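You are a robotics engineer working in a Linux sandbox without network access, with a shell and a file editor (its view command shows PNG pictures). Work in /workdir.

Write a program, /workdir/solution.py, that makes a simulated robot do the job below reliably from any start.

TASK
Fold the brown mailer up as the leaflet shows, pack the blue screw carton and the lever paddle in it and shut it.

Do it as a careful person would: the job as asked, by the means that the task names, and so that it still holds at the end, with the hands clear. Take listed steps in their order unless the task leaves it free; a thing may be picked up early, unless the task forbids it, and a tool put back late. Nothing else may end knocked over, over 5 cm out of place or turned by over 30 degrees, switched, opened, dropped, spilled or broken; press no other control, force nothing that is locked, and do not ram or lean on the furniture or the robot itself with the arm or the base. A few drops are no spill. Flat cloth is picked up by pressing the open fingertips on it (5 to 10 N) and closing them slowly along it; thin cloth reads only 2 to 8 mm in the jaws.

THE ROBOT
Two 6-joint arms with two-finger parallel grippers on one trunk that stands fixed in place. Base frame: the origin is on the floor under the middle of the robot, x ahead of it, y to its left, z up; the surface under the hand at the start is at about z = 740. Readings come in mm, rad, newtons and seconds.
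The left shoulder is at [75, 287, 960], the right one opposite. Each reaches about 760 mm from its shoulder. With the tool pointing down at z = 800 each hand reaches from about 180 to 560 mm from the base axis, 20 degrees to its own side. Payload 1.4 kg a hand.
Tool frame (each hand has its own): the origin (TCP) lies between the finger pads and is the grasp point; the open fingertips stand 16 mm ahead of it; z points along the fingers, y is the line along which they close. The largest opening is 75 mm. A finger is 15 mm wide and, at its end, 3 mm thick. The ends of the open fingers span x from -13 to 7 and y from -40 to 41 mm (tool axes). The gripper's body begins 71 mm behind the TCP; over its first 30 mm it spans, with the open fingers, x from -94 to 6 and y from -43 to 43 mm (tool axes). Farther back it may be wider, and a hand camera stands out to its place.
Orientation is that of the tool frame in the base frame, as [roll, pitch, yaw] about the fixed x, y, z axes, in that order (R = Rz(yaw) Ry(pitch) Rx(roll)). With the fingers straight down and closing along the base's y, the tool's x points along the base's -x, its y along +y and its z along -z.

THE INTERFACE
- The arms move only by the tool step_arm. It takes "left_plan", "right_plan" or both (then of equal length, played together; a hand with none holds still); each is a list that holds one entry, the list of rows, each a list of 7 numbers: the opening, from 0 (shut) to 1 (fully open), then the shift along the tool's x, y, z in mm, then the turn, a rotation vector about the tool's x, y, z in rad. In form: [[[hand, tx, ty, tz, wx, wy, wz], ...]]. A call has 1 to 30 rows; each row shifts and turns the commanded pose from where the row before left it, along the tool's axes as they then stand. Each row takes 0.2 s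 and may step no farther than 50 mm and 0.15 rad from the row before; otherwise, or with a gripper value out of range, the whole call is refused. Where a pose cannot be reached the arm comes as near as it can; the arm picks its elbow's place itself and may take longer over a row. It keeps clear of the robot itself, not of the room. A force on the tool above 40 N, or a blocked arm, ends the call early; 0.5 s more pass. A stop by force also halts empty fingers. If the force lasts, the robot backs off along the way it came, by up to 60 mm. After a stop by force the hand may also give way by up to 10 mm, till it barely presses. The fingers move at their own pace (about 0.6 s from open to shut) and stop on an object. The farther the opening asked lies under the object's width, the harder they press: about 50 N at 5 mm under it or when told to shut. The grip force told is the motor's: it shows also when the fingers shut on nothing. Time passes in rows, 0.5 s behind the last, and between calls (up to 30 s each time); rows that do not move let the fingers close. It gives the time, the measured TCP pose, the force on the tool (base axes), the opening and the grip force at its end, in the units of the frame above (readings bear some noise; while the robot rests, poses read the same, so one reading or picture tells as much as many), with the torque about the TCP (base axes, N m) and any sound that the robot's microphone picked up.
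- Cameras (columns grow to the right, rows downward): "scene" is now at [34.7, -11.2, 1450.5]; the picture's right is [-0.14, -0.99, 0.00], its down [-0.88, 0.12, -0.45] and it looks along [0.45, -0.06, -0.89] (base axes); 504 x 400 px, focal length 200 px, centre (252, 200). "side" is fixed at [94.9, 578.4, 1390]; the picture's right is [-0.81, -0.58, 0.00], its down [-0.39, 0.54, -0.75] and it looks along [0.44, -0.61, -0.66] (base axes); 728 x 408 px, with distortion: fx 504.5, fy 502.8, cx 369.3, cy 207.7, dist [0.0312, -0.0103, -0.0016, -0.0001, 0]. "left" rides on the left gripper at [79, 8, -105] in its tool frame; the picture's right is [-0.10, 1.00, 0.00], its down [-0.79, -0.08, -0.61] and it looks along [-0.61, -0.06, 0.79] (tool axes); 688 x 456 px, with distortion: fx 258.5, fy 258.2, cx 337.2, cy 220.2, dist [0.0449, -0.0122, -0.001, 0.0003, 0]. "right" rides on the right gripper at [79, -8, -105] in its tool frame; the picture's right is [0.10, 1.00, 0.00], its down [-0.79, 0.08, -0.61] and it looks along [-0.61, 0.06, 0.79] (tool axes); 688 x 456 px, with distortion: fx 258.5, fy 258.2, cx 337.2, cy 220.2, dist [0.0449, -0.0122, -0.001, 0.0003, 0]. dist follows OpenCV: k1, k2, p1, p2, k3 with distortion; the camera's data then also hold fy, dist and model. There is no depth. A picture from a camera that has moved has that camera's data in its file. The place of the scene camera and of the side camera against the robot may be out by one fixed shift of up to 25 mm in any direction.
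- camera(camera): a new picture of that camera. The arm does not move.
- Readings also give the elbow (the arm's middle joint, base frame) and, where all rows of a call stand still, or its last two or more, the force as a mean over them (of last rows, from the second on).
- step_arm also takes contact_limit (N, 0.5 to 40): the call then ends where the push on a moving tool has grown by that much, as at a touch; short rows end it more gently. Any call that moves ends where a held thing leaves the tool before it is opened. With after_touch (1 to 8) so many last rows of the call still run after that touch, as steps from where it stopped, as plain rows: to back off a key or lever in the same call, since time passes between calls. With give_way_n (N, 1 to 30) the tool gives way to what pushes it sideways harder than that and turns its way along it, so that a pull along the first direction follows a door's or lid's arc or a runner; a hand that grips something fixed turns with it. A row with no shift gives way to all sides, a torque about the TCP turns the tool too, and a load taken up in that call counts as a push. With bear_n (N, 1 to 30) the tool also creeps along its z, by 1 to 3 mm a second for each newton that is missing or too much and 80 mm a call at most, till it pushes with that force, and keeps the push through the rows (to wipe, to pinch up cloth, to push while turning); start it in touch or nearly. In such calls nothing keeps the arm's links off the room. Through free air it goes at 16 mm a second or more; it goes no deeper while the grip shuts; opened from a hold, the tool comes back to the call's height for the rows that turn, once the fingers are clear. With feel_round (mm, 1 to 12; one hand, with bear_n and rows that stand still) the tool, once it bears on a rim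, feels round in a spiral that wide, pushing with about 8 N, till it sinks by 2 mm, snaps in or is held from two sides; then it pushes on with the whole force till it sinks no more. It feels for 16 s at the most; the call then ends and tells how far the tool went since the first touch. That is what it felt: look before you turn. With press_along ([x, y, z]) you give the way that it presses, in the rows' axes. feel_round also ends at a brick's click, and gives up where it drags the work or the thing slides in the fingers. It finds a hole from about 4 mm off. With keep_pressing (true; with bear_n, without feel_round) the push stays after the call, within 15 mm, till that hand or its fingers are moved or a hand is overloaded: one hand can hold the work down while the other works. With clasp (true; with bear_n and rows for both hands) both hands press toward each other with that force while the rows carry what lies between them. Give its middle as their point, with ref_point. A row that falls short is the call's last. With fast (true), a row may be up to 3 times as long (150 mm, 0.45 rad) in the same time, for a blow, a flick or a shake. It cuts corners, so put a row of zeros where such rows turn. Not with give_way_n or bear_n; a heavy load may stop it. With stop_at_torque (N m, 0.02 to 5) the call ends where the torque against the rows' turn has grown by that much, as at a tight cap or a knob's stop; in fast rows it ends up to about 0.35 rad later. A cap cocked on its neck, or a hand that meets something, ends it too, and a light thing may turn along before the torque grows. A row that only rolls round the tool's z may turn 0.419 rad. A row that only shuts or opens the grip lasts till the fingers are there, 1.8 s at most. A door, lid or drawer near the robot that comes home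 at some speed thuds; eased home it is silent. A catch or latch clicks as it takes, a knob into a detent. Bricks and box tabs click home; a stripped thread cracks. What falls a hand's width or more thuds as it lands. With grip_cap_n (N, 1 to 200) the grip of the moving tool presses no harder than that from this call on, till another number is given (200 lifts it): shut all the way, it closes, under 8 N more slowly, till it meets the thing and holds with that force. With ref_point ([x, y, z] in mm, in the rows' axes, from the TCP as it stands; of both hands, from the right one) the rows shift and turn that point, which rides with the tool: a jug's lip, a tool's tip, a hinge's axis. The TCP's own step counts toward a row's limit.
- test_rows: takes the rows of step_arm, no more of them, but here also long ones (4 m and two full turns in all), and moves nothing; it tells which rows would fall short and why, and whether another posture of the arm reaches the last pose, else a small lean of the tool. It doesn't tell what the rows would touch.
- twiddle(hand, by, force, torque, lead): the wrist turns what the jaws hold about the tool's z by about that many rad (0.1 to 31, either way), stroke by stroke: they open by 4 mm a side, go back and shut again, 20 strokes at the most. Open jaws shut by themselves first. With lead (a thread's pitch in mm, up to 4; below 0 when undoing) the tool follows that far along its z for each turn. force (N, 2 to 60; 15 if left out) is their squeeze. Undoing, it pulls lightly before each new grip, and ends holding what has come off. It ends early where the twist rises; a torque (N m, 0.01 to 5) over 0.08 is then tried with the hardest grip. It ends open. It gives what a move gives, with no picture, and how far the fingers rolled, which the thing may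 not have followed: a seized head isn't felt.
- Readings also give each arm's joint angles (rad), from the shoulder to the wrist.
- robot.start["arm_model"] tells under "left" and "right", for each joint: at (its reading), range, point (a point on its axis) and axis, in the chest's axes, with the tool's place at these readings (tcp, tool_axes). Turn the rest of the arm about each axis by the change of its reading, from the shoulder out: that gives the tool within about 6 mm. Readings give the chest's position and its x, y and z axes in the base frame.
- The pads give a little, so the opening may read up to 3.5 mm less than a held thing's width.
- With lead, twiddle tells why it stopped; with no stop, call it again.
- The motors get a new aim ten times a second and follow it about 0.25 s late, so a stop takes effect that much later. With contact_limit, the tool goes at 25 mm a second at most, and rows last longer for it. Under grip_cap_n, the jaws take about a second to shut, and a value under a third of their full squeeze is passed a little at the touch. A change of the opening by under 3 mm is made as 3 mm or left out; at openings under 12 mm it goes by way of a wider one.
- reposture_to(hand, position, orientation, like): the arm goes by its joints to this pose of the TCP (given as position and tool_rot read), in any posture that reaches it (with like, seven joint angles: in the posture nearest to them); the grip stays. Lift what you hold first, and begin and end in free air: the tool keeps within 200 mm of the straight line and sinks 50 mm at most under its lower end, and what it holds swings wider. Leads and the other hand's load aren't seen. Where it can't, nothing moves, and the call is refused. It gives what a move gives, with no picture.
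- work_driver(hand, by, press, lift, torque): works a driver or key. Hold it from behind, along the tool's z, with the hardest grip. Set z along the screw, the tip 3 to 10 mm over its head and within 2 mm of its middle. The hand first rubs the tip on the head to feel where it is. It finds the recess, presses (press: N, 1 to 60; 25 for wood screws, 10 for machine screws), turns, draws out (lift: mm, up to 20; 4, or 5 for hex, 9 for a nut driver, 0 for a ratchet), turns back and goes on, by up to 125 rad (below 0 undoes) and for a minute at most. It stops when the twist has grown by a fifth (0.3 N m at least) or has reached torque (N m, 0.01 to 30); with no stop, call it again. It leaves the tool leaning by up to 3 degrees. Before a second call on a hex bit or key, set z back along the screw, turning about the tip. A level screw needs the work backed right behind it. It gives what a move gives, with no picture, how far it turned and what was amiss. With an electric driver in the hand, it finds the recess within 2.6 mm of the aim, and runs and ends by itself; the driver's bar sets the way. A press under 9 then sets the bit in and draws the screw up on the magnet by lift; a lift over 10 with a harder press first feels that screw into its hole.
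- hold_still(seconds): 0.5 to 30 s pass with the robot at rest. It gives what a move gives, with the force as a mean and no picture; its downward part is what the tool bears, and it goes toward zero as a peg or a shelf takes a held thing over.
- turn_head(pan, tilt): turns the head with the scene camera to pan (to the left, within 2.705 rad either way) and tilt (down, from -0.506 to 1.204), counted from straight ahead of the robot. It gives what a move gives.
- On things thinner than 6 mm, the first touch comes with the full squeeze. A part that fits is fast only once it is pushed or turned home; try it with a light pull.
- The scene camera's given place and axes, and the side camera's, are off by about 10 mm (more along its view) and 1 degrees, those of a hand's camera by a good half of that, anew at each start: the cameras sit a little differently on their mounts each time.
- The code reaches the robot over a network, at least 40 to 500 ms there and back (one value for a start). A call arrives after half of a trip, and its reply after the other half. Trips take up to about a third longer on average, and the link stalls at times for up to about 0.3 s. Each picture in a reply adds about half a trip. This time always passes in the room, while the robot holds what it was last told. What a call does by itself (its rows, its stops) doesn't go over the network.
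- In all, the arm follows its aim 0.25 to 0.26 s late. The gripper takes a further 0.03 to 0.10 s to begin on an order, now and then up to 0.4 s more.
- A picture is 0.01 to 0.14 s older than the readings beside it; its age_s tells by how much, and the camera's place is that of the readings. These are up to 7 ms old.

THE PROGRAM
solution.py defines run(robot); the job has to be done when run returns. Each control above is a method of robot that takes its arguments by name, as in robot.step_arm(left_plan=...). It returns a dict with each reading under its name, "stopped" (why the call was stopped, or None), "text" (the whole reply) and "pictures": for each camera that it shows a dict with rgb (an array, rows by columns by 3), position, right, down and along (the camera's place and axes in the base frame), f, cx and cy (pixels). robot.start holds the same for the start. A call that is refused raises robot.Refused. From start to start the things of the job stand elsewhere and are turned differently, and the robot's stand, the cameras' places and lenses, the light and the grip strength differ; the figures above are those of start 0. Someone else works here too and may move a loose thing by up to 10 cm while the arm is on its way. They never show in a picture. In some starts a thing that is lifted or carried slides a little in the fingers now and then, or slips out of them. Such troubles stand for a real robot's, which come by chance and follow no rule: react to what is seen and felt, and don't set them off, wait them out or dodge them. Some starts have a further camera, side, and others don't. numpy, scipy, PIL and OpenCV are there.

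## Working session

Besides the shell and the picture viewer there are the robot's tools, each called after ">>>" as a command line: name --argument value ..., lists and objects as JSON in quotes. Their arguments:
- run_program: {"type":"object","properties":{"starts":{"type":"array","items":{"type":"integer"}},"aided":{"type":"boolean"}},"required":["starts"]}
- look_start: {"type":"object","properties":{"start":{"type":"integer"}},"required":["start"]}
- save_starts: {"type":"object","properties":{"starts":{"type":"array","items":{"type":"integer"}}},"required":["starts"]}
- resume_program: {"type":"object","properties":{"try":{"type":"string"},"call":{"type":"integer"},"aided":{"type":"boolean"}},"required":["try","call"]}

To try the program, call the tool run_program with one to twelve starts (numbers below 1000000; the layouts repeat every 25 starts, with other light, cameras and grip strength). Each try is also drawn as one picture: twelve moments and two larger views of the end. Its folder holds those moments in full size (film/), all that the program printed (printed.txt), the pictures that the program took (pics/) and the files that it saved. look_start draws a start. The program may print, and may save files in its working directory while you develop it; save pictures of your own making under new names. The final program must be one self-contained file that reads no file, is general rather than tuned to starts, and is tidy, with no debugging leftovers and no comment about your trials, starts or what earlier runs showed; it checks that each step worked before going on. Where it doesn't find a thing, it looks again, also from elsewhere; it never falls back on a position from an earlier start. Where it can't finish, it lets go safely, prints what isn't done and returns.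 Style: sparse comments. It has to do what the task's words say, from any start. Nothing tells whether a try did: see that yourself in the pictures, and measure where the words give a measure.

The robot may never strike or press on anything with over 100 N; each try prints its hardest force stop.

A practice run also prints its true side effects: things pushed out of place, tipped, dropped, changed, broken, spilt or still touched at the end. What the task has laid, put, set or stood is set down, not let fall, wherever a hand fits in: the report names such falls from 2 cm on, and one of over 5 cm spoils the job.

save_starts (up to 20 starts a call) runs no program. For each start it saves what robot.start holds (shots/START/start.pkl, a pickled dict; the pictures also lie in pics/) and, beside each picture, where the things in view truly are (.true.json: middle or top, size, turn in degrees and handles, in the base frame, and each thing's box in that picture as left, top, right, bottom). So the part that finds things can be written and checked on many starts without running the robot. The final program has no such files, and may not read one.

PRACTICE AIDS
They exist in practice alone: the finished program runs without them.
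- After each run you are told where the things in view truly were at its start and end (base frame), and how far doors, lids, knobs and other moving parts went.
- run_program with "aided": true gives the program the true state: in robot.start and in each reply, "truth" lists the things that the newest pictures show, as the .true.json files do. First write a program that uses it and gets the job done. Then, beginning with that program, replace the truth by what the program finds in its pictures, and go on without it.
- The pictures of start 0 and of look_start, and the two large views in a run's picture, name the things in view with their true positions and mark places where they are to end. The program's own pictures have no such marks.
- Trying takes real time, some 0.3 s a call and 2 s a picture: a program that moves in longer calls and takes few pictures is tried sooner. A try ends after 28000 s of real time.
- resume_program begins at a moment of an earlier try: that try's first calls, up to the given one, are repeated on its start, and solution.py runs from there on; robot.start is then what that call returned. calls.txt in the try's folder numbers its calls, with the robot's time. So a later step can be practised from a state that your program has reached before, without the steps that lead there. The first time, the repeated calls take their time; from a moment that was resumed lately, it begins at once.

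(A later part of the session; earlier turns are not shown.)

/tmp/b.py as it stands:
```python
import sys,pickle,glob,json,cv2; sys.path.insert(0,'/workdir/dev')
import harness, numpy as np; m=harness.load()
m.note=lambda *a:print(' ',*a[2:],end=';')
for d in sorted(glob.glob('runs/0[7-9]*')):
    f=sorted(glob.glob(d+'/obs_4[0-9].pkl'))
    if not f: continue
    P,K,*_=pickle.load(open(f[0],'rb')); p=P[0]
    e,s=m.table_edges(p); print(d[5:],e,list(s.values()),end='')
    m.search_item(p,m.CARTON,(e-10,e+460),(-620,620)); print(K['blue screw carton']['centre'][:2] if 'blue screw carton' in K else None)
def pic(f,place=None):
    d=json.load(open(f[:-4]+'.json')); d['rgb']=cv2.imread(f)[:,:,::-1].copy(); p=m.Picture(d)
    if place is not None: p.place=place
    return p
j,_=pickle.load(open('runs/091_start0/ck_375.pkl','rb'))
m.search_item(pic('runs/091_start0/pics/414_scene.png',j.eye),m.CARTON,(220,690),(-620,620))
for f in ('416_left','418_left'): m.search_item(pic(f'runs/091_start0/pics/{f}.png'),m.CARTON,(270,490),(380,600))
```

```bash
cd /workdir && cp solution_125.py solution.py && python b.py 12; for s in 141 142; do echo "=== $s"; grep -n "STEP 5" -A60 runs/131_start$s/log.txt | cut -c1-210; done
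```

```text
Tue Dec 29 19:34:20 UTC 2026
131_start141 [2@170 32] [3@196 48] [4@226 28] [5@274 83 -23] 
  FAILED raise the front wall the mailer is not in sight
 
  FAILED raise the front wall left hand out of reach, approached as far as the arm can: row 5 (row 5: the arm would meet the robot's body; short by 9.0 
 
  FAILED raise the front wall the mailer is not in sight
 
  ~~~~~~~~^^^^^^^
  File "/workdir/dev/p5_job.py", line 841, in ensure
  raise Failed(f"could not {what}")
  prog.Failed: could not raise the front wall

131_start142 [2@185 43] [3@209 46] [4@237 30] [5@288 82 -23] 
  ~~~~~~~~^^^^^^^
  File "/workdir/dev/p5_job.py", line 841, in ensure
  raise Failed(f"could not {what}")
  prog.Failed: could not raise the front wall

131_start144 [2@198 34] [3@219 47] [4@244 29] [5@290 81 -23] [6@330 91 81] [7@358 87 78] [8@430 90 83 68 82] [9@501 87 83 66 87] [10@618 89 90 90 F1] [11@692 90 90 90 90] [12@721] [13@750] [14@842 172 103 67 42] [15@883 92 88 103 103]
131_start140 [2@135 45] [3@157 45] [4@180 28] [5@225 81 -21] [6@263 91 81] [7@292 90 74] [8@362 90 84 66 87] [9@434 88 82 65 87] [10@548 90 89 90] [11@663 90 90 90 89 F1] [12@693] [13@729] [14@820 172 103 67 42] [15@860 92 88 103 103]
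131_start145 
  FAILED move the lever paddle aside the jaws missed the lever paddle
 [0.2@163 x2] [2@210 48] [3@234 48] [4@261 29] [5@309 82 -21] [6@352 92 82] [7@382 89 78] [8@459 90 83 67 84] [9@537 87 84 64 84 F1] [10@662 89 90 90 F1] [11@756 90 90 90 89 F1] [12@792] [13@826] [14@935 172 103 66 42] [15@979 92 88 103 103]
131_start149 [2@179 44 F1] [3@200 49] [4@223 29] [5@268 81 -20] [6@344 88 77 x2] [7@393 88 75 x2] [8@462 87 81 68 84] [9@534 83 84 64 88] [10@678 93 86 90] [11@766 89 90 90 92 F1] [12@795] [13@826] [14@922 172 103 69 43] [15@962 92 88 103 103]
131_start151 [2@156 45] [3@177 47] [4@200 29] [5@245 82 -22] [6@284 91 82] [7@312 89 78] [8@383 91 82 71 87] [9@454 87 84 65 89] [10@566 84 95 90] [11@706 89 90 90 83] [12@738] [13@770] [14@861 172 103 65 43] [15@903 92 88 103 103]
131_start150 [2@173 45] [3@194 46] [4@222 30] [5@269 81 -20] [6@310 91 81] [7@338 87 77] [8@410 86 82 62 83] 
  FAILED fold the right ears stopped in row 7 (right hand): the force on the tool passed its limit at 40 N (the readings are from after the stop); the c
 [9@522 87 83 65 85 x2 F1] [10@630 81 98 90] [11@743 83 96 90 80 F2] [12@774] [13@808] [14@912 172 103 70 42] [15@954 92 88 103 103]
131_start143 [2@186 43] [3@211 48] [4@240 29] [5@291 84 -24] [6@335 92 83] [7@365 89 81] [8@445 91 82 73 84] [9@526 89 84 66 87] [10@657 90 90 90 F1] [11@752 90 90 90 89] [12@793] [13@827] [14@938 172 103 69 42] [15@986 92 88 103 103]
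131_start146 [2@171 44] [3@196 47] [4@225 30] [5@274 81 -20] [6@315 91 81] [7@345 86 77] [8@420 87 82 63 86] [9@494 88 84 66 89] [10@606 81 98 90] [11@735 90 90 90 80 F1] 
  FAILED pack the screw carton the jaws missed the screw carton
 [12@798 x2] [13@837] [14@941 172 103 71 42] [15@988 92 88 103 103]
131_start148 [2@208 35] [3@234 48] [4@264 30] [5@317 83 -21] [6@362 92 78] [7@394 88 77] [8@475 91 82 70 85] [9@556 87 83 66 88] [10@694 90 90 90] [11@796 85 94 90 89] [12@837] [13@880] [14@998 172 103 69 43] [15@1046 92 88 103 103]
131_start147 [2@206 26] [3@228 46] [4@256 30] [5@307 83 -22] [6@351 92 83] [7@382 85 79] [8@461 89 83 70 84] [9@542 89 83 62 85] [10@700 90 90 90] [11@841 90 90 90 88 F1] 
  FAILED pack the screw carton the screw carton is no longer where it was
 [12@894 x2] [13@930] [14@1036 172 103 71 43] [15@1082 92 88 103 103]
=== 141
68:STEP 5
69-== raise the back wall call 118 t 225.7
70-#125 obs err [-0.5  0. ] -0.6 moved [0.4 0.4] 0.0 share 68  | tuck flap=28
71-#130 up | box 1 0 1 | back=100 tuck flap=32 | tip -7 10 46 off 2 0 -4 F -10 -14 -7 o0 g42
72-#132 flatten [146.  54.] | box 1 0 1 | back=147 Lbe=-28 lid=-44 Rbe=-28 tuck flap=11 | tip -45 10 30 off -1 -1 0 F -8 0 -13 o0 g42
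73-#133 flatten [148.  53.] | box 1 0 1 |  | tip -45 11 29 off 0 1 -1 F -10 1 -17 o0 g42
74-#134 flatten [148.  54.] | box 1 0 1 | Lbe=-31 Rbe=-31 | tip -46 11 28 off -1 0 -0 F -10 -0 -18 o0 g42
75-#135 flatten [148.  54.] | box 1 0 1 | Lbe=-33 Rbe=-33 | tip -46 11 28 off 0 -0 -0 F -10 0 -18 o0 g42
76-#136 flatten [149.  53.] | box 1 0 1 | back=149 Lbe=-37 lid=-47 Rbe=-37 | tip -45 12 27 off 0 1 -1 F -10 -2 -17 o0 g42
77-#141 obs err [-1.1 -0.3] -0.5 moved [-0.5 -0.3] 0.1 share 79 back:82/83 lid:-23/-23 tuck flap:21/21 Rbe:-31/-16 Lbe:-16/-16 | back=83 Lbe=-16 lid=-23 Rbe=-16 tuck flap=21
78-END 5@274 83 -23
79-STEP 6
80-== raise the front wall call 141 t 274.2
81-  [ 147 left hand out of reach, approached as far as the arm can : row 1 (row 1: the arm would meet the robot's body; short by 37.0 mm and 0.087 rad) ]
82-  [ 150 left hand out of reach, approached as far as the arm can : row 1 (row 1: the arm would meet the robot's body; short by 27.0 mm and 0.07 rad) ]
83-#157 flatten [188.  34.] | box 2 37 19 | back=78 front=59 | tip -33 35 -5 off 3 -3 -7 F -1 4 -19 o0 g43
84-#162 obs err [-24.6 -30.3] -14.3 moved [-9.4  1.9] 6.2 share 19 front:72/52 back:82/78 lid:-37/-23 Rfe:-30/0 Lfe:-31/0 | front=52
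85-FAILED raise the front wall the mailer is not in sight
86-#169 obs err [-25.1 -30.4] -14.3 moved [-9.9  1.7] 6.2 share 20 front:73/52 lid:-35/-23 back:81/78 Rbe:-7/-16 tuck flap:16/21 Rfe:-30/0 Lbe:-22/-16 Lfe:22/0 | 
87-== raise the front wall call 169 t 330.5
88-  [ 174 left hand out of reach, approached as far as the arm can : row 1 (row 1: the arm would meet the robot's body; short by 21.0 mm and 0.052 rad) ]
89-  [ 176 left hand out of reach, approached as far as the arm can : row 3 (row 3: the arm would meet the robot's body; short by 4.0 mm and 0.017 rad) ]
90-  [ 178 left hand out of reach, approached as far as the arm can : row 5 (row 5: the arm would meet the robot's body; short by 9.0 mm and 0.017 rad) ]
91-FAILED raise the front wall left hand out of reach, approached as far as the arm can: row 5 (row 5: the arm would meet the robot's body; short by 9.0 mm and 0.017 rad)
92-#186 obs err [-17. -28.] -9.8 moved [8.1 9.3] 4.4 share 20 front:74/51 lid:-39/-23 back:75/78 Rbe:-3/-16 tuck flap:22/21 Rfe:-30/-0 Lbe:-30/-16 Lfe:16/0 | 
93-== raise the front wall call 186 t 364.1
94-  [ 191 left hand out of reach, approached as far as the arm can : row 1 (row 1: the arm would meet the robot's body; short by 7.0 mm and 0.017 rad) ]
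95-  [ 194 left hand out of reach, approached as far as the arm can : row 1 (row 1: the arm would meet the robot's body; short by 22.0 mm and 0.052 rad) ]
96-  [ 197 left hand out of reach, approached as far as the arm can : row 1 (row 1: the arm would meet the robot's body; short by 30.0 mm and 0.07 rad) ]
97-#204 flatten [181.  44.] | box 12 30 10 | back=73 front=26 Rbe=-14 | tip -44 34 -0 off 5 2 -10 F -3 1 -16 o0 g39
98-#209 obs err [-0.2 -0.6] -0.2 moved [11.9 29.9] 9.6 share 80 front:41/40 back:75/73 lid:-28/-23 Rfe:-1/-0 Lfe:-1/0 | front=40
99-== raise the front wall call 209 t 408.2
100-  [ 215 left hand out of reach, approached as far as the arm can : row 1 (row 1: the arm would meet the robot's body; short by 12.0 mm and 0.035 rad) ]
101-  [ 218 left hand out of reach, approached as far as the arm can : row 2 (row 2: the arm would meet the robot's body; short by 23.0 mm and 0.052 rad) ]
102-#225 flatten [182.  37.] | box 2 37 19 | front=60 | tip -37 40 -1 off 2 1 -3 F -1 2 -17 o0 g38
103-#230 obs err [-13.5 -33. ] -14.5 moved [0.4 1.4] 4.7 share 18 front:82/53 back:81/73 lid:-48/-23 Rfe:-25/-0 Lfe:-43/0 | front=53
104-FAILED raise the front wall the mailer is not in sight
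105-#237 obs err [-19.  -29.1] -10.4 moved [-6.   3.2] 8.8 share 19 front:77/53 lid:-43/-23 back:78/73 Rbe:-3/-14 tuck flap:25/21 Rfe:-32/-0 Lbe:-32/-16 Lfe:22/0 | 
106-== raise the front wall call 237 t 463.2
107-  [ 243 left hand out of reach, approached as far as the arm can : row 1 (row 1: the arm would meet the robot's body; short by 15.0 mm and 0.035 rad) ]
108-  [ 246 left hand out of reach, approached as far as the arm can : row 2 (row 2: the arm would meet the robot's body; short by 24.0 mm and 0.052 rad) ]
109-#253 flatten [177.  45.] | box 2 37 19 | front=22 | tip -45 35 2 off 2 1 -8 F -2 3 -16 o0 g43
110-#258 obs err [ 0.2 -0. ] -0.6 moved [ 2.5 37.1] 18.6 share 81 front:40/39 back:75/73 lid:-25/-23 Rfe:1/-0 Lfe:-11/0 | front=39
111-Traceback (most recent call last):
112-  File "/workdir/dev/harness.py", line 69, in run
113-    try: f(robot)
114-         ~^^^^^^^
115-  File "solution.py", line 6, in run
116-    j=begin(robot,m); go(j)
117-                      ~~^^^
118-  File "/workdir/dev/harness.py", line 117, in go
119-    note('STEP',k); j.ensure(*step)
120-                    ~~~~~~~~^^^^^^^
121-  File "/workdir/dev/p5_job.py", line 841, in ensure
122-    raise Failed(f"could not {what}")
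123-prog.Failed: could not raise the front wall
124-
125-== end call 258 t 504.1
126-real s 417.1 {'step_arm': array([204., 330., 490.]), 'turn_head': array([1., 1., 1.]), 'camera': array([40., 26.,  0.]), 'reposture_to': array([13., 12., 13.])}
=== 142
69:STEP 5
70-== raise the back wall call 125 t 237.3
71-#132 obs err [0.2 0.2] -0.1 moved [0.1 1.1] -0.0 share 71  | tuck flap=30
72-#137 up | box -0 -0 0 | back=108 | tip -13 10 50 off -4 0 1 F -7 -11 -7 o0 g40
73-#139 flatten [146.  54.] | box -0 -0 0 | back=147 Lbe=-28 lid=-44 Rbe=-28 tuck flap=11 | tip -45 8 30 off -1 -1 0 F -8 -0 -13 o0 g40
74-#140 flatten [147.  54.] | box -0 -0 0 |  | tip -46 9 29 off -0 1 -1 F -9 2 -17 o0 g40
75-#141 flatten [148.  55.] | box -0 -0 0 |  | tip -46 9 29 off -1 0 -0 F -9 1 -18 o0 g41
76-#142 flatten [148.  55.] | box -0 -0 0 |  | tip -46 9 29 off 0 0 -0 F -10 2 -18 o0 g40
77-#143 flatten [148.  55.] | box -0 -0 0 | Lbe=-30 Rbe=-30 | tip -46 9 29 off -0 -0 0 F -10 2 -18 o0 g40
78-#148 obs err [ 0.  -0.1] 0.0 moved [-0.2 -0.3] 0.1 share 80 back:82/82 lid:-22/-23 tuck flap:21/22 Rbe:-35/-14 Lbe:-14/-14 | back=82 Lbe=-14 lid=-23 Rbe=-14 tuck flap=22
79-END 5@288 82 -23
80-STEP 6
81-== raise the front wall call 148 t 287.6
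82-  [ 154 left hand out of reach, approached as far as the arm can : row 1 (row 1: the arm would meet the robot's body; short by 4.0 mm and 0.0 rad) ]
83-  [ 157 left hand out of reach, approached as far as the arm can : row 2 (row 2: the arm would meet the robot's body; short by 19.0 mm and 0.052 rad) ]
84-#164 flatten [186.  38.] | box 4 41 22 | back=78 front=56 | tip -38 42 -4 off 2 -3 -12 F -2 4 -14 o0 g26
85-#169 obs err [-23.3 -30.4] -13.6 moved [-5.6  4.8] 9.4 share 21 front:70/48 back:81/78 lid:-35/-22 Rfe:-25/0 Lfe:29/0 | front=48
86-== raise the front wall call 169 t 330.6
87-  [ 175 left hand out of reach, approached as far as the arm can : row 1 (row 1: the arm would meet the robot's body; short by 37.0 mm and 0.087 rad) ]
88-  [ 177 left hand out of reach, approached as far as the arm can : row 4 (row 4: the arm would meet the robot's body; short by 8.0 mm and 0.017 rad) ]
89-  [ 180 left hand out of reach, approached as far as the arm can : row 1 (row 1: the arm would meet the robot's body; short by 4.0 mm and 0.017 rad) ]
90-#187 flatten [182.  42.] | box 15 35 14 | front=23 | tip -42 35 -1 off 5 1 -12 F -4 -2 -14 o0 g27
91-#192 obs err [-23.6 -30.4] -13.7 moved [-0.3 -0.1] -0.1 share 21 front:66/37 back:81/78 lid:-35/-22 Rfe:-38/0 Lfe:-43/0 | front=37
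92-== raise the front wall call 192 t 376.5
93-  [ 198 left hand out of reach, approached as far as the arm can : row 1 (row 1: the arm would meet the robot's body; short by 38.0 mm and 0.087 rad) ]
94-  [ 200 left hand out of reach, approached as far as the arm can : row 4 (row 4: the arm would meet the robot's body; short by 6.0 mm and 0.017 rad) ]
95-  [ 203 left hand out of reach, approached as far as the arm can : row 1 (row 1: the arm would meet the robot's body; short by 8.0 mm and 0.017 rad) ]
96-#210 flatten [182.  42.] | box 16 35 14 | front=23 | tip -42 34 -1 off 4 0 -12 F -3 -2 -15 o0 g26
97-#215 obs err [-23.5 -30.5] -13.7 moved [ 0.1 -0. ] 0.1 share 20 front:68/37 back:81/78 lid:-36/-22 Rfe:-36/0 Lfe:-42/0 | front=37
98-== raise the front wall call 215 t 422.0
99-  [ 221 left hand out of reach, approached as far as the arm can : row 1 (row 1: the arm would meet the robot's body; short by 33.0 mm and 0.087 rad) ]
100-  [ 224 left hand out of reach, approached as far as the arm can : row 1 (row 1: the arm would meet the robot's body; short by 25.0 mm and 0.07 rad) ]
101-#231 flatten [183.  42.] | box 16 35 14 | front=23 | tip -42 34 -2 off 4 1 -12 F -3 -4 -14 o0 g26
102-#236 obs err [-24.  -30.6] -13.8 moved [-0.4 -0.3] -0.1 share 21 front:66/36 back:81/78 lid:-35/-22 Rfe:-36/0 Lfe:-35/0 | front=36
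103-== raise the front wall call 236 t 465.3
104-  [ 242 left hand out of reach, approached as far as the arm can : row 1 (row 1: the arm would meet the robot's body; short by 38.0 mm and 0.087 rad) ]
105-  [ 245 left hand out of reach, approached as far as the arm can : row 1 (row 1: the arm would meet the robot's body; short by 25.0 mm and 0.052 rad) ]
106-#252 flatten [183.  42.] | box 16 35 14 | front=22 | tip -42 34 -2 off 4 -1 -13 F -2 -2 -14 o0 g26
107-#257 obs err [-23.7 -30.5] -13.7 moved [0.3 0.1] 0.1 share 21 front:66/36 back:81/78 lid:-35/-22 Rfe:-36/0 Lfe:-45/0 | front=36
108-Traceback (most recent call last):
109-  File "/workdir/dev/harness.py", line 69, in run
110-    try: f(robot)
111-         ~^^^^^^^
112-  File "solution.py", line 6, in run
113-    j=begin(robot,m); go(j)
114-                      ~~^^^
115-  File "/workdir/dev/harness.py", line 117, in go
116-    note('STEP',k); j.ensure(*step)
117-                    ~~~~~~~~^^^^^^^
118-  File "/workdir/dev/p5_job.py", line 841, in ensure
119-    raise Failed(f"could not {what}")
120-prog.Failed: could not raise the front wall
121-
122-== end call 257 t 508.2
123-real s 419.1 {'step_arm': array([203., 337., 493.]), 'turn_head': array([1., 1., 1.]), 'camera': array([40., 26.,  0.]), 'reposture_to': array([13., 13., 14.])}
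```

```bash
cd /workdir && sed -n 1,220p dev/p5_job.py
```

```text
# ---------------------------------------------------------------- front and back walls

class Walls(Hands):
    lifts = 0

    def turned(self, side):
        """Where the mailer lies while its long walls are folded: the lid toward that side."""
        return flat(max(370, self.edge + 62), -80 * side, -90 + 85 * side)

    def square(self):
        """Where the mailer lies for the rest of the job: the lid away from the robot."""
        return flat(max(396, self.edge + 70), 0, -90)

    def lid_side(self):
        return 1 if wrap(yaw_of(self.box) + 90) > 0 else -1

    def front_forks(self, pitches):
        return [(arm, Fork(arm, self.hinge("front", along), way, pitch))
                for pitch in pitches for along in (-28, 28, -60, 60) for arm in self.arms for way in (1, -1)]

    def lifters(self):
        """The hands and forks that can lift the front wall where it lies."""
        for arm, fork in self.front_forks((0, 8, 16)):
            poses = raised(fork(-5, 3, 0, 75), 95), fork(-12, 3, -3, 60), fork(5, 3, 46, 75), fork(-12, 3, 46, 20)
            if fork.force > 24 and all(arm.reaches(T, 32) for T in poses) and arm.strength(fork(0, 3, 42, 62)) > 18:
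                yield arm, fork

    def strokes(self, goals):
        """Ways to push the blank by its edge, best first: the fingertip's track and where the blank ends."""
        found, limit = [], max(self.edge + 430, apply(self.box, EDGE_POINTS)[:, 0].max() + 3)
        items = np.array([place[:3, 3] for place in self.places.values()])
        for x, y, way, s, skew in ((*edge, s, skew) for edge in PUSH_EDGES for s in (1, -1) for skew in (-25, 0, 25)):
            point, inward = np.array([s * x, y, 0]), about(UP, way)[0] * [s, -1, 0]
            force, lever = about(UP, skew) @ inward, point - BALANCE
            spin = np.cross(lever, force) / GYRATION ** 2
            scale = 10 / np.linalg.norm(force + np.cross(spin, lever))
            step = pose(BALANCE) @ pose(force * scale, turn(spin * scale)) @ pose(-BALANCE)
            box, track = self.box, [apply(self.box, point - d * inward) for d in (17, 10, 3)]
            for _ in range(16):
                box = box @ step
                outline = apply(box, EDGE_POINTS[::3])
                track = track + [apply(box, point - 3 * inward)]
                if outline[:, 0].max() > limit or np.linalg.norm(outline[:, None] - items, axis=-1).min() < 50:
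                    break
                if min(spot[0] for spot in track) > self.edge + 30 and apply(box, BALANCE)[0] > self.edge + 60:
                    found.append((min(moved(box, goal) + 80 * gap(box, goal)[1] for goal in goals), track, box))
        return [stroke[1:] for stroke in sorted(found, key=lambda stroke: stroke[0])]

    def shove(self, goals):
        """Slides the flat blank toward one of the goals with a fingertip on the table behind its edge."""
        for track, box in self.strokes(goals):
            arm, way = self.arm_at(np.sign(track[0][1] + track[-1][1])), unit(track[-1] - track[0])
            tries = (pose(R=about(UP, arm.bearing(track[0])) @ facing(0, lean)) for lean in (0, 10, 20, 30))
            T = next((T for T in tries if T[:3, 2] @ way < 0.15 and all(
                arm.reaches(pose(spot) @ T) for spot in (track[0] + 70 * UP, track[-1], track[-1] + 70 * UP))), None)
            if T is not None:
                break
        else:
            raise Failed("no hand can move the mailer")
        path = [pose(spot - 3 * UP) @ T for spot in track]
        note('shove', arm.name, apply(inv(self.box), track[2]), track[0], track[-1], T[:3, 2], '->', box[:2, 3], wrap(yaw_of(box) + 90))
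        self.travel({arm: raised(path[0], 70)}, grips={arm: [0]})
        if self.observe() < 6:
            self.move({arm: raised(path[0], 10)}, step=18, free=False, exact=2)
            self.follow({arm: [raised(path[0], h) for h in (7, 4, 1, 0)]}, push={arm: [down(f) for f in (0, 2, 5, 8)]})
            push = 7 * way - 7 * UP
            for k in range(0, len(path) + 3, 4):
                self.follow({arm: (path + path[-1:] * 3)[k:k + 4]}, push={arm: push}, rest=2)
                dbg(f'shoved {push}', arm, None)
                push = push + np.clip(0.15 * (arm.goal - arm.tip())[:3, 3], -3, 3) * [1, 1, 0]
            self.box = box
        self.rise(arm)
        self.park(arm)
        self.observe()

    def draw_near(self):
        """Moves the blank until a hand can lift its front wall."""
        s, turned = self.lid_side(), abs(wrap(yaw_of(self.box) + 90))
        if not any(self.lifters()):
            self.shove([flat(max(390, self.edge + 75), y * s, -90 + s * np.clip(turned, *span))
                        for y, span in ((90, (55, 80)), (-55, (100, 125)))])
        return any(self.lifters())

    def stand_front(self):
        """Lifts the front wall far enough to serve as a handle."""
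        angle = self.angles.get("front", 0)
        if angle < HANDLE and self.draw_near():
            self.slack.add("front")
            choices = list(self.lifters())
            self.lifts += 1
            self.lift(*choices[(self.lifts - 1) % len(choices)], 64.9, (32, 42, 40, 38) if angle < 15 else (42, 38))
            self.park()
            self.angles["front"] = 38
            self.observe({"front": 25})
        return self.angles.get("front", 0) >= HANDLE

    def astride_front(self, fork, width):
        """Where jaws of this width have the leaning front wall between them."""
        rest = np.radians(min(self.angles["front"], 90))
        depth = min(65 * np.sin(rest) - 12, 36)
        angle = max(rest, np.arctan2(depth, width - CARD))
        z, play = 20 * np.sin(rest) + 45 * np.sin(angle) - depth, width - CARD - depth / np.tan(angle)
        return fork(z / np.tan(angle) - CARD / 2 - min(0.6 * play, 20), z, 0, width)

    def take_front(self, arm, fork):
        """Closes the jaws round the front wall and follows it up as they stand it upright."""
        widths, start = np.r_[67:20:-8, 20:2:-4], self.astride_front(fork, 75)
        over_lid = [arm.above(start, h) for h in (250, 170) if "lid" in self.slack]
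        self.travel({arm: over_lid + [raised(start, 75)]}, grips={arm: [1]}, grip_cap_n=200)
        self.move({arm: start}, step=18, free=False)
        dbg('astride', arm, fork.frame)
        self.follow({arm: [self.astride_front(fork, w) for w in widths]}, grips={arm: widths / 75}, grip_cap_n=40, rest=0)
        self.pinch(arm, 40, "front wall")
        self.angles["front"] = max(self.angles["front"], 44)

    def bring(self, goal):
        """Slides the mailer toward goal by its front wall, as far as one grip allows."""
        if not self.stand_front():
            return False
        angle = np.radians(max(self.angles["front"], 44))
        recoil = pose([0, 11 / np.tan(angle) + 28 * np.cos(angle), 0])
        count = 2 + int(max(gap(self.box, goal)[0] / 22, gap(self.box, goal)[1] / 0.09))
        way = [between(self.box, goal @ inv(recoil), k / count) for k in range(count + 1)]
        best = (0,)
        for arm, fork in self.front_forks((20, 8, 30)):
            grip = inv(self.box) @ fork(-CARD / 2, 33, 0, CARD)
            if best[0] <= count and all(arm.reaches(raised(self.astride_front(fork, 75), h)) for h in (0, 75)):
                reach = next((k for k, B in enumerate(way) if not arm.reaches(raised(B @ grip, 56))), count + 1)
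                best = max(best, (reach, arm, fork), key=lambda c: c[0])
        if best[0] < 2:
            raise Failed("no hand can move the mailer")
        reach, arm, fork = best
        note('bring', arm.name, reach, count + 1, fork.pitch, fork.way)
        self.take_front(arm, fork)
        grip = inv(self.box) @ fork(-CARD / 2, apply(inv(fork.frame), arm.tip()[:3, 3])[2], 0, CARD)
        self.follow({arm: [raised(B @ grip, 3) for B in way[:reach]] + [way[reach - 1] @ grip]}, rest=2)
        dbg('brought', arm, None)
        self.box = way[reach - 1] @ recoil
        self.let_go(arm, 0.7, 80)
        self.park(arm)
        self.observe({"front": 15})
        return moved(self.box, goal) < 25

    def turn_sideways(self):
        return self.bring(self.turned(self.lid_side()))

    def turn_square(self):
        return self.bring(self.square())

    def lift_tuck(self):
        s = self.lid_side()
        arm = self.arm_at(s)
        self.slack.add("tuck")
        self.lift(arm, Fork(arm, self.hinge("tuck", -20 * s), -s), 58.4, (35, 38))
        self.angles["tuck"] = 25
        return True

    def raise_back(self):
        """A finger goes in under the tuck flap, swings lid and back wall over and flattens the wall on the floor."""
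        s = self.lid_side()
        arm, holder = self.arm_at(s), self.arm_at(-s)
        self.hold(holder, self.slant([-10 * s, -20, 4], 0, 24, -90 * s))
        self.observe()

        def finger(y, z, lean):
            return self.slant([-10 * s, y, z], 180, lean, -90 * s)

        crease, low, steep = self.hinge("back"), finger(0, 0, 55)[:3, :3], finger(0, 0, 48)[:3, :3]
        self.travel({arm: finger(315, 75, 55)}, grips={arm: [0]})
        self.move({arm: finger(305, 6, 55)}, step=15, free=False)
        self.move({arm: finger(270, 5, 55)}, step=8, free=False)
        self.slack |= {"back", "lid", ("back ear", 1), ("back ear", -1)}
        self.sweep(arm, crease, [(10 * s, *station) for station in BACK_RISE], low, 3)
        dbg('up', arm, crease)
        self.sweep(arm, crease, [(10 * s, *station) for station in BACK_OVER], [low] + [steep] * 3, 4.8, step=8)
        self.flatten(arm, crease)
        self.sweep(arm, crease, [(10 * s, 150, 55), (10 * s, 60, 55)], steep, 0)
        self.release(holder, 90)
        self.move({arm: [finger(200, 50, 48), arm.above(finger(240, 0, 20), 230)]}, step=35)
        self.park()
        self.angles.update({"back": 80, "lid": -28, ("back ear", 1): -34, ("back ear", -1): -34})
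        self.observe({"back": 25, "lid": 20, "tuck": 15, ("back ear", 1): 15, ("back ear", -1): 15})
        return self.angles["back"] > 72

    def raise_front(self):
        s = self.lid_side()
        arm, holder = self.arm_at(-s), self.arm_at(s)
        spot, start = self.at(-55 * s, 22, 4, -90 * s, 10), self.slant([40 * s, -135, 35], 0, 52, -90 * s)
        self.travel({holder: [holder.above(spot, h) for h in (250, 170, 100)]})
        self.hold(holder, spot)
        self.travel({arm: raised(start, 70)}, grips={arm: [0]})
        self.move({arm: start}, step=20)
        crease, orient = self.hinge("front"), start[:3, :3]
        self.slack |= {("front ear", 1), ("front ear", -1)}
        self.sweep(arm, crease, [(40 * s, 24, 78), (40 * s, 36, 58), (40 * s, 100, 56)], orient, 3.5)
        self.sweep(arm, crease, [(40 * s, 100, 56), (40 * s, 150, 56)], orient, 4.5)
        self.flatten(arm, crease)
        self.sweep(arm, crease, [(40 * s, 160, 56), (40 * s, 75, 58), (40 * s, 60, 90)], orient, 0)
        self.release(holder, 90)
        self.move({holder: holder.above(spot, 250)})
        self.park()
        self.angles.update({"front": 85, ("front ear", 1): -34, ("front ear", -1): -34})
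        self.observe({"front": 20, "back": 8, "lid": 8, ("front ear", 1): 15, ("front ear", -1): 15})
        return self.angles["front"] > 74


# Where the blank's right half can be pushed: a point on its edge and the way into the card.
PUSH_EDGES = [(200, 52.5, -90), (200, -52.5, 90), (227.5, 0, 180), (141, -86, 180), (141, 86, 180), (50, -121.4, 90), (108, -118, 90),
              (138, 187, 180), (116, 211.5, -109), (77, 256, 180), (35, 289.5, -90)]
BALANCE, GYRATION = np.array([0, 57, 0]), 145
HANDLE = 26  # degrees from which the jaws get round the front wall


# The finger's way round the back wall's crease: angle and radius. It eases off before it slides inward, or the lid would buckle.
BACK_RISE = [(1, 213), (8, 205), (20, 200), (35, 196), (55, 192), (75, 188), (100, 183), (77, 180), (74, 120), (77, 58), (100, 50)]
BACK_OVER = [(100, 50), (125, 55), (140, 55), (165, 55)]
```

```bash
cd /workdir && for d in runs/11[0-9]_* runs/12[0-6]_* runs/131_*; do [ -f $d/log.txt ] && awk -v d=$d '/^STEP/{s=$2} /out of reach/{print d, "step", s, $2,$3, substr($0,index($0,": row"),110)}' $d/log.txt; done | cut -c6-170 | grep -v "start14[12]" | tail -50; sed -n 268,343p dev/p1_core.py; sed -n 44,62p dev/p4_hands.py
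```

```text
116_start81 step  39 right : row 9 (row 9: the arm would meet the robot's body; short by 4.0 mm and 0.035 rad) ]
119_start103 step 6 178 left : row 1 (row 1: the arm would meet the robot's body; short by 7.0 mm and 0.017 rad) ]
119_start103 step 6 181 left : row 1 (row 1: the arm would meet the robot's body; short by 30.0 mm and 0.07 rad) ]
119_start94 step 6 153 left : row 1 (row 1: the arm would meet the robot's body; short by 27.0 mm and 0.07 rad) ]
119_start94 step 6 155 left : row 3 (row 3: the arm would meet the robot's body; short by 6.0 mm and 0.017 rad) ]
119_start94 step 6 158 left : row 1 (row 1: the arm would meet the robot's body; short by 25.0 mm and 0.052 rad) ]
119_start94 step 6 160 left : row 4 (row 4: the arm would meet the robot's body; short by 7.0 mm and 0.017 rad) ]
119_start97 step 6 161 right : row 1 (row 1: the arm would meet the robot's body; short by 27.0 mm and 0.052 rad) ]
119_start97 step 6 163 right : row 4 (row 4: the arm would meet the robot's body; short by 14.0 mm and 0.035 rad) ]
119_start97 step 6 166 right : row 1 (row 1: the arm would meet the robot's body; short by 16.0 mm and 0.035 rad) ]
119_start97 step 6 168 right : row 4 (row 4: the arm would meet the robot's body; short by 9.0 mm and 0.017 rad) ]
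131_start148 step 7 172 right : row 5 (row 5: the arm would meet the robot's body; short by 7.0 mm and 0.0 rad) ]
131_start149 step 6 166 left : row 1 (row 1: the arm would meet the robot's body; short by 7.0 mm and 0.017 rad) ]
131_start149 step 6 169 left : row 2 (row 2: the arm would meet the robot's body; short by 5.0 mm and 0.017 rad) ]


class Rig:
    """Both arms and the cameras."""

    def __init__(self, robot):
        self.robot = robot
        self.left, self.right = Arm("left", robot.start), Arm("right", robot.start)
        self.arms = (self.left, self.right)
        self.clicks = 0

    def arm_at(self, side):
        return self.left if side > 0 else self.right

    def take(self, reply):
        for arm in self.arms:
            arm.q = np.array(reply[arm.name + "_joint angles"])[JOINTS]
            arm.opening = reply[arm.name + "_opening"]
        self.clicks += str(reply.get("heard")).count("click")
        return reply

    def send(self, aims, grips=None, carrying=False, **options):
        """Plays motor aims, one per row, for one or both arms."""
        grips = grips or {}
        rows, last, origin = {arm: [] for arm in aims}, {arm: arm.sent for arm in aims}, []
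        for i in range(max(map(len, aims.values()))):
            new = {arm: arm.chain(q[min(i, len(q) - 1)])[0] for arm, q in aims.items()}
            parts = 1 + max(int(max(d / 49, a / 0.147)) for d, a in (gap(last[arm], new[arm]) for arm in aims))
            for arm in aims:
                if arm in grips:
                    arm.grip = np.clip(grips[arm][min(i, len(grips[arm]) - 1)], 0, 1)
                steps = [between(last[arm], new[arm], k / parts) for k in range(parts + 1)]
                for A, B in zip(steps, steps[1:]):
                    D = inv(A) @ B
                    rows[arm].append([float(v) for v in np.r_[arm.grip, D[:3, 3], turn_of(D[:3, :3])]])
            last, origin = new, origin + [i] * parts
        for k in range(0, len(origin), 30):
            reply = self.take(self.robot.step_arm(**{arm.name + "_plan": [r[k:k + 30]] for arm, r in rows.items()}, **options))
            trouble = reply["stopped"] or next((f"{key}: {reply[key]}" for key in reply if "out of reach" in key), None)
            if not trouble:
                continue
            holders = [arm for arm in self.arms if arm.press and arm not in aims and reply["stopped"]]
            for arm in aims:
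                self.anchor(arm, reply)
            self.resync(self.arms if reply["stopped"] else aims)
            for arm in holders:
                self.bear(arm, arm.press)
            row = re.search(r"rows? (\d+)", trouble)
            i = origin[min(k + int(row[1]) - 1 if row else k + 29, len(origin) - 1)]
            if "left the tool" in trouble and carrying:
                raise Failed("the hand has lost its load")
            if not ("left the tool" in trouble or any(arm.name in trouble for arm in holders)):
                raise Stopped(trouble, origin[-1] + 1 - i)
            aims, grips = ({arm: v[min(i, len(v) - 1):] for arm, v in d.items()} for d in (aims, grips))
            return self.send(aims, grips, carrying, **options)
        for arm, q in aims.items():
            arm.sent, arm.aim = last[arm], q[-1]

    def bear(self, arm, force):
        """Presses down where the fingertips stand, and keeps that up."""
        arm.press = 0
        for share in (0.6, 1, 1):
            self.follow({arm: [arm.tip()]}, push={arm: -share * force * UP})
        arm.press = force

    def anchor(self, arm, reply):
        """Sets the arm's command to its reading, since it is not known after rows that were cut short."""
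        with suppress(self.robot.Refused):
            self.robot.reposture_to(hand=arm.name, position=reply[arm.name + "_position"],
                                    orientation=reply[arm.name + "_tool_rot"], like=reply[arm.name + "_joint angles"])

    def resync(self, arms):
        for arm in arms:
            arm.aim, arm.sent = arm.q.copy(), arm.chain(arm.q)[0]
            arm.goal = arm.tip()

    def hold(self, arm, T, force=30):
        """Pins the card to the table with the shut fingers."""
        self.travel({arm: raised(T, 70)}, grips={arm: [0]}, grip_cap_n=200)
        self.move({arm: raised(T, 7)}, step=18, free=False)
        self.follow({arm: [raised(T, h) for h in (4, 1, 0, 0)]}, push={arm: [down(f) for f in (0, 3, 7, 10)]})
        self.bear(arm, arm.strength(T, force))

    def release(self, arm, height=60):
        arm.press = 0
        self.follow({arm: [arm.near(raised(arm.tip(), z)) for z in (0, 6, 16, min(35, height), height)]}, push={arm: [down(f) for f in (8, 0, 0, 0, 0)]})

    def unhand(self, arm, opening):
        """Stops pressing and opens the jaws."""
        arm.press = 0
        T = arm.tip()
        self.follow({arm: [T] * 4 + [raised(T, 1)] * 2}, grips={arm: [arm.grip] * 3 + [opening]})

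    def let_go(self, arm, opening=0.35, height=70):
        self.unhand(arm, opening)
```

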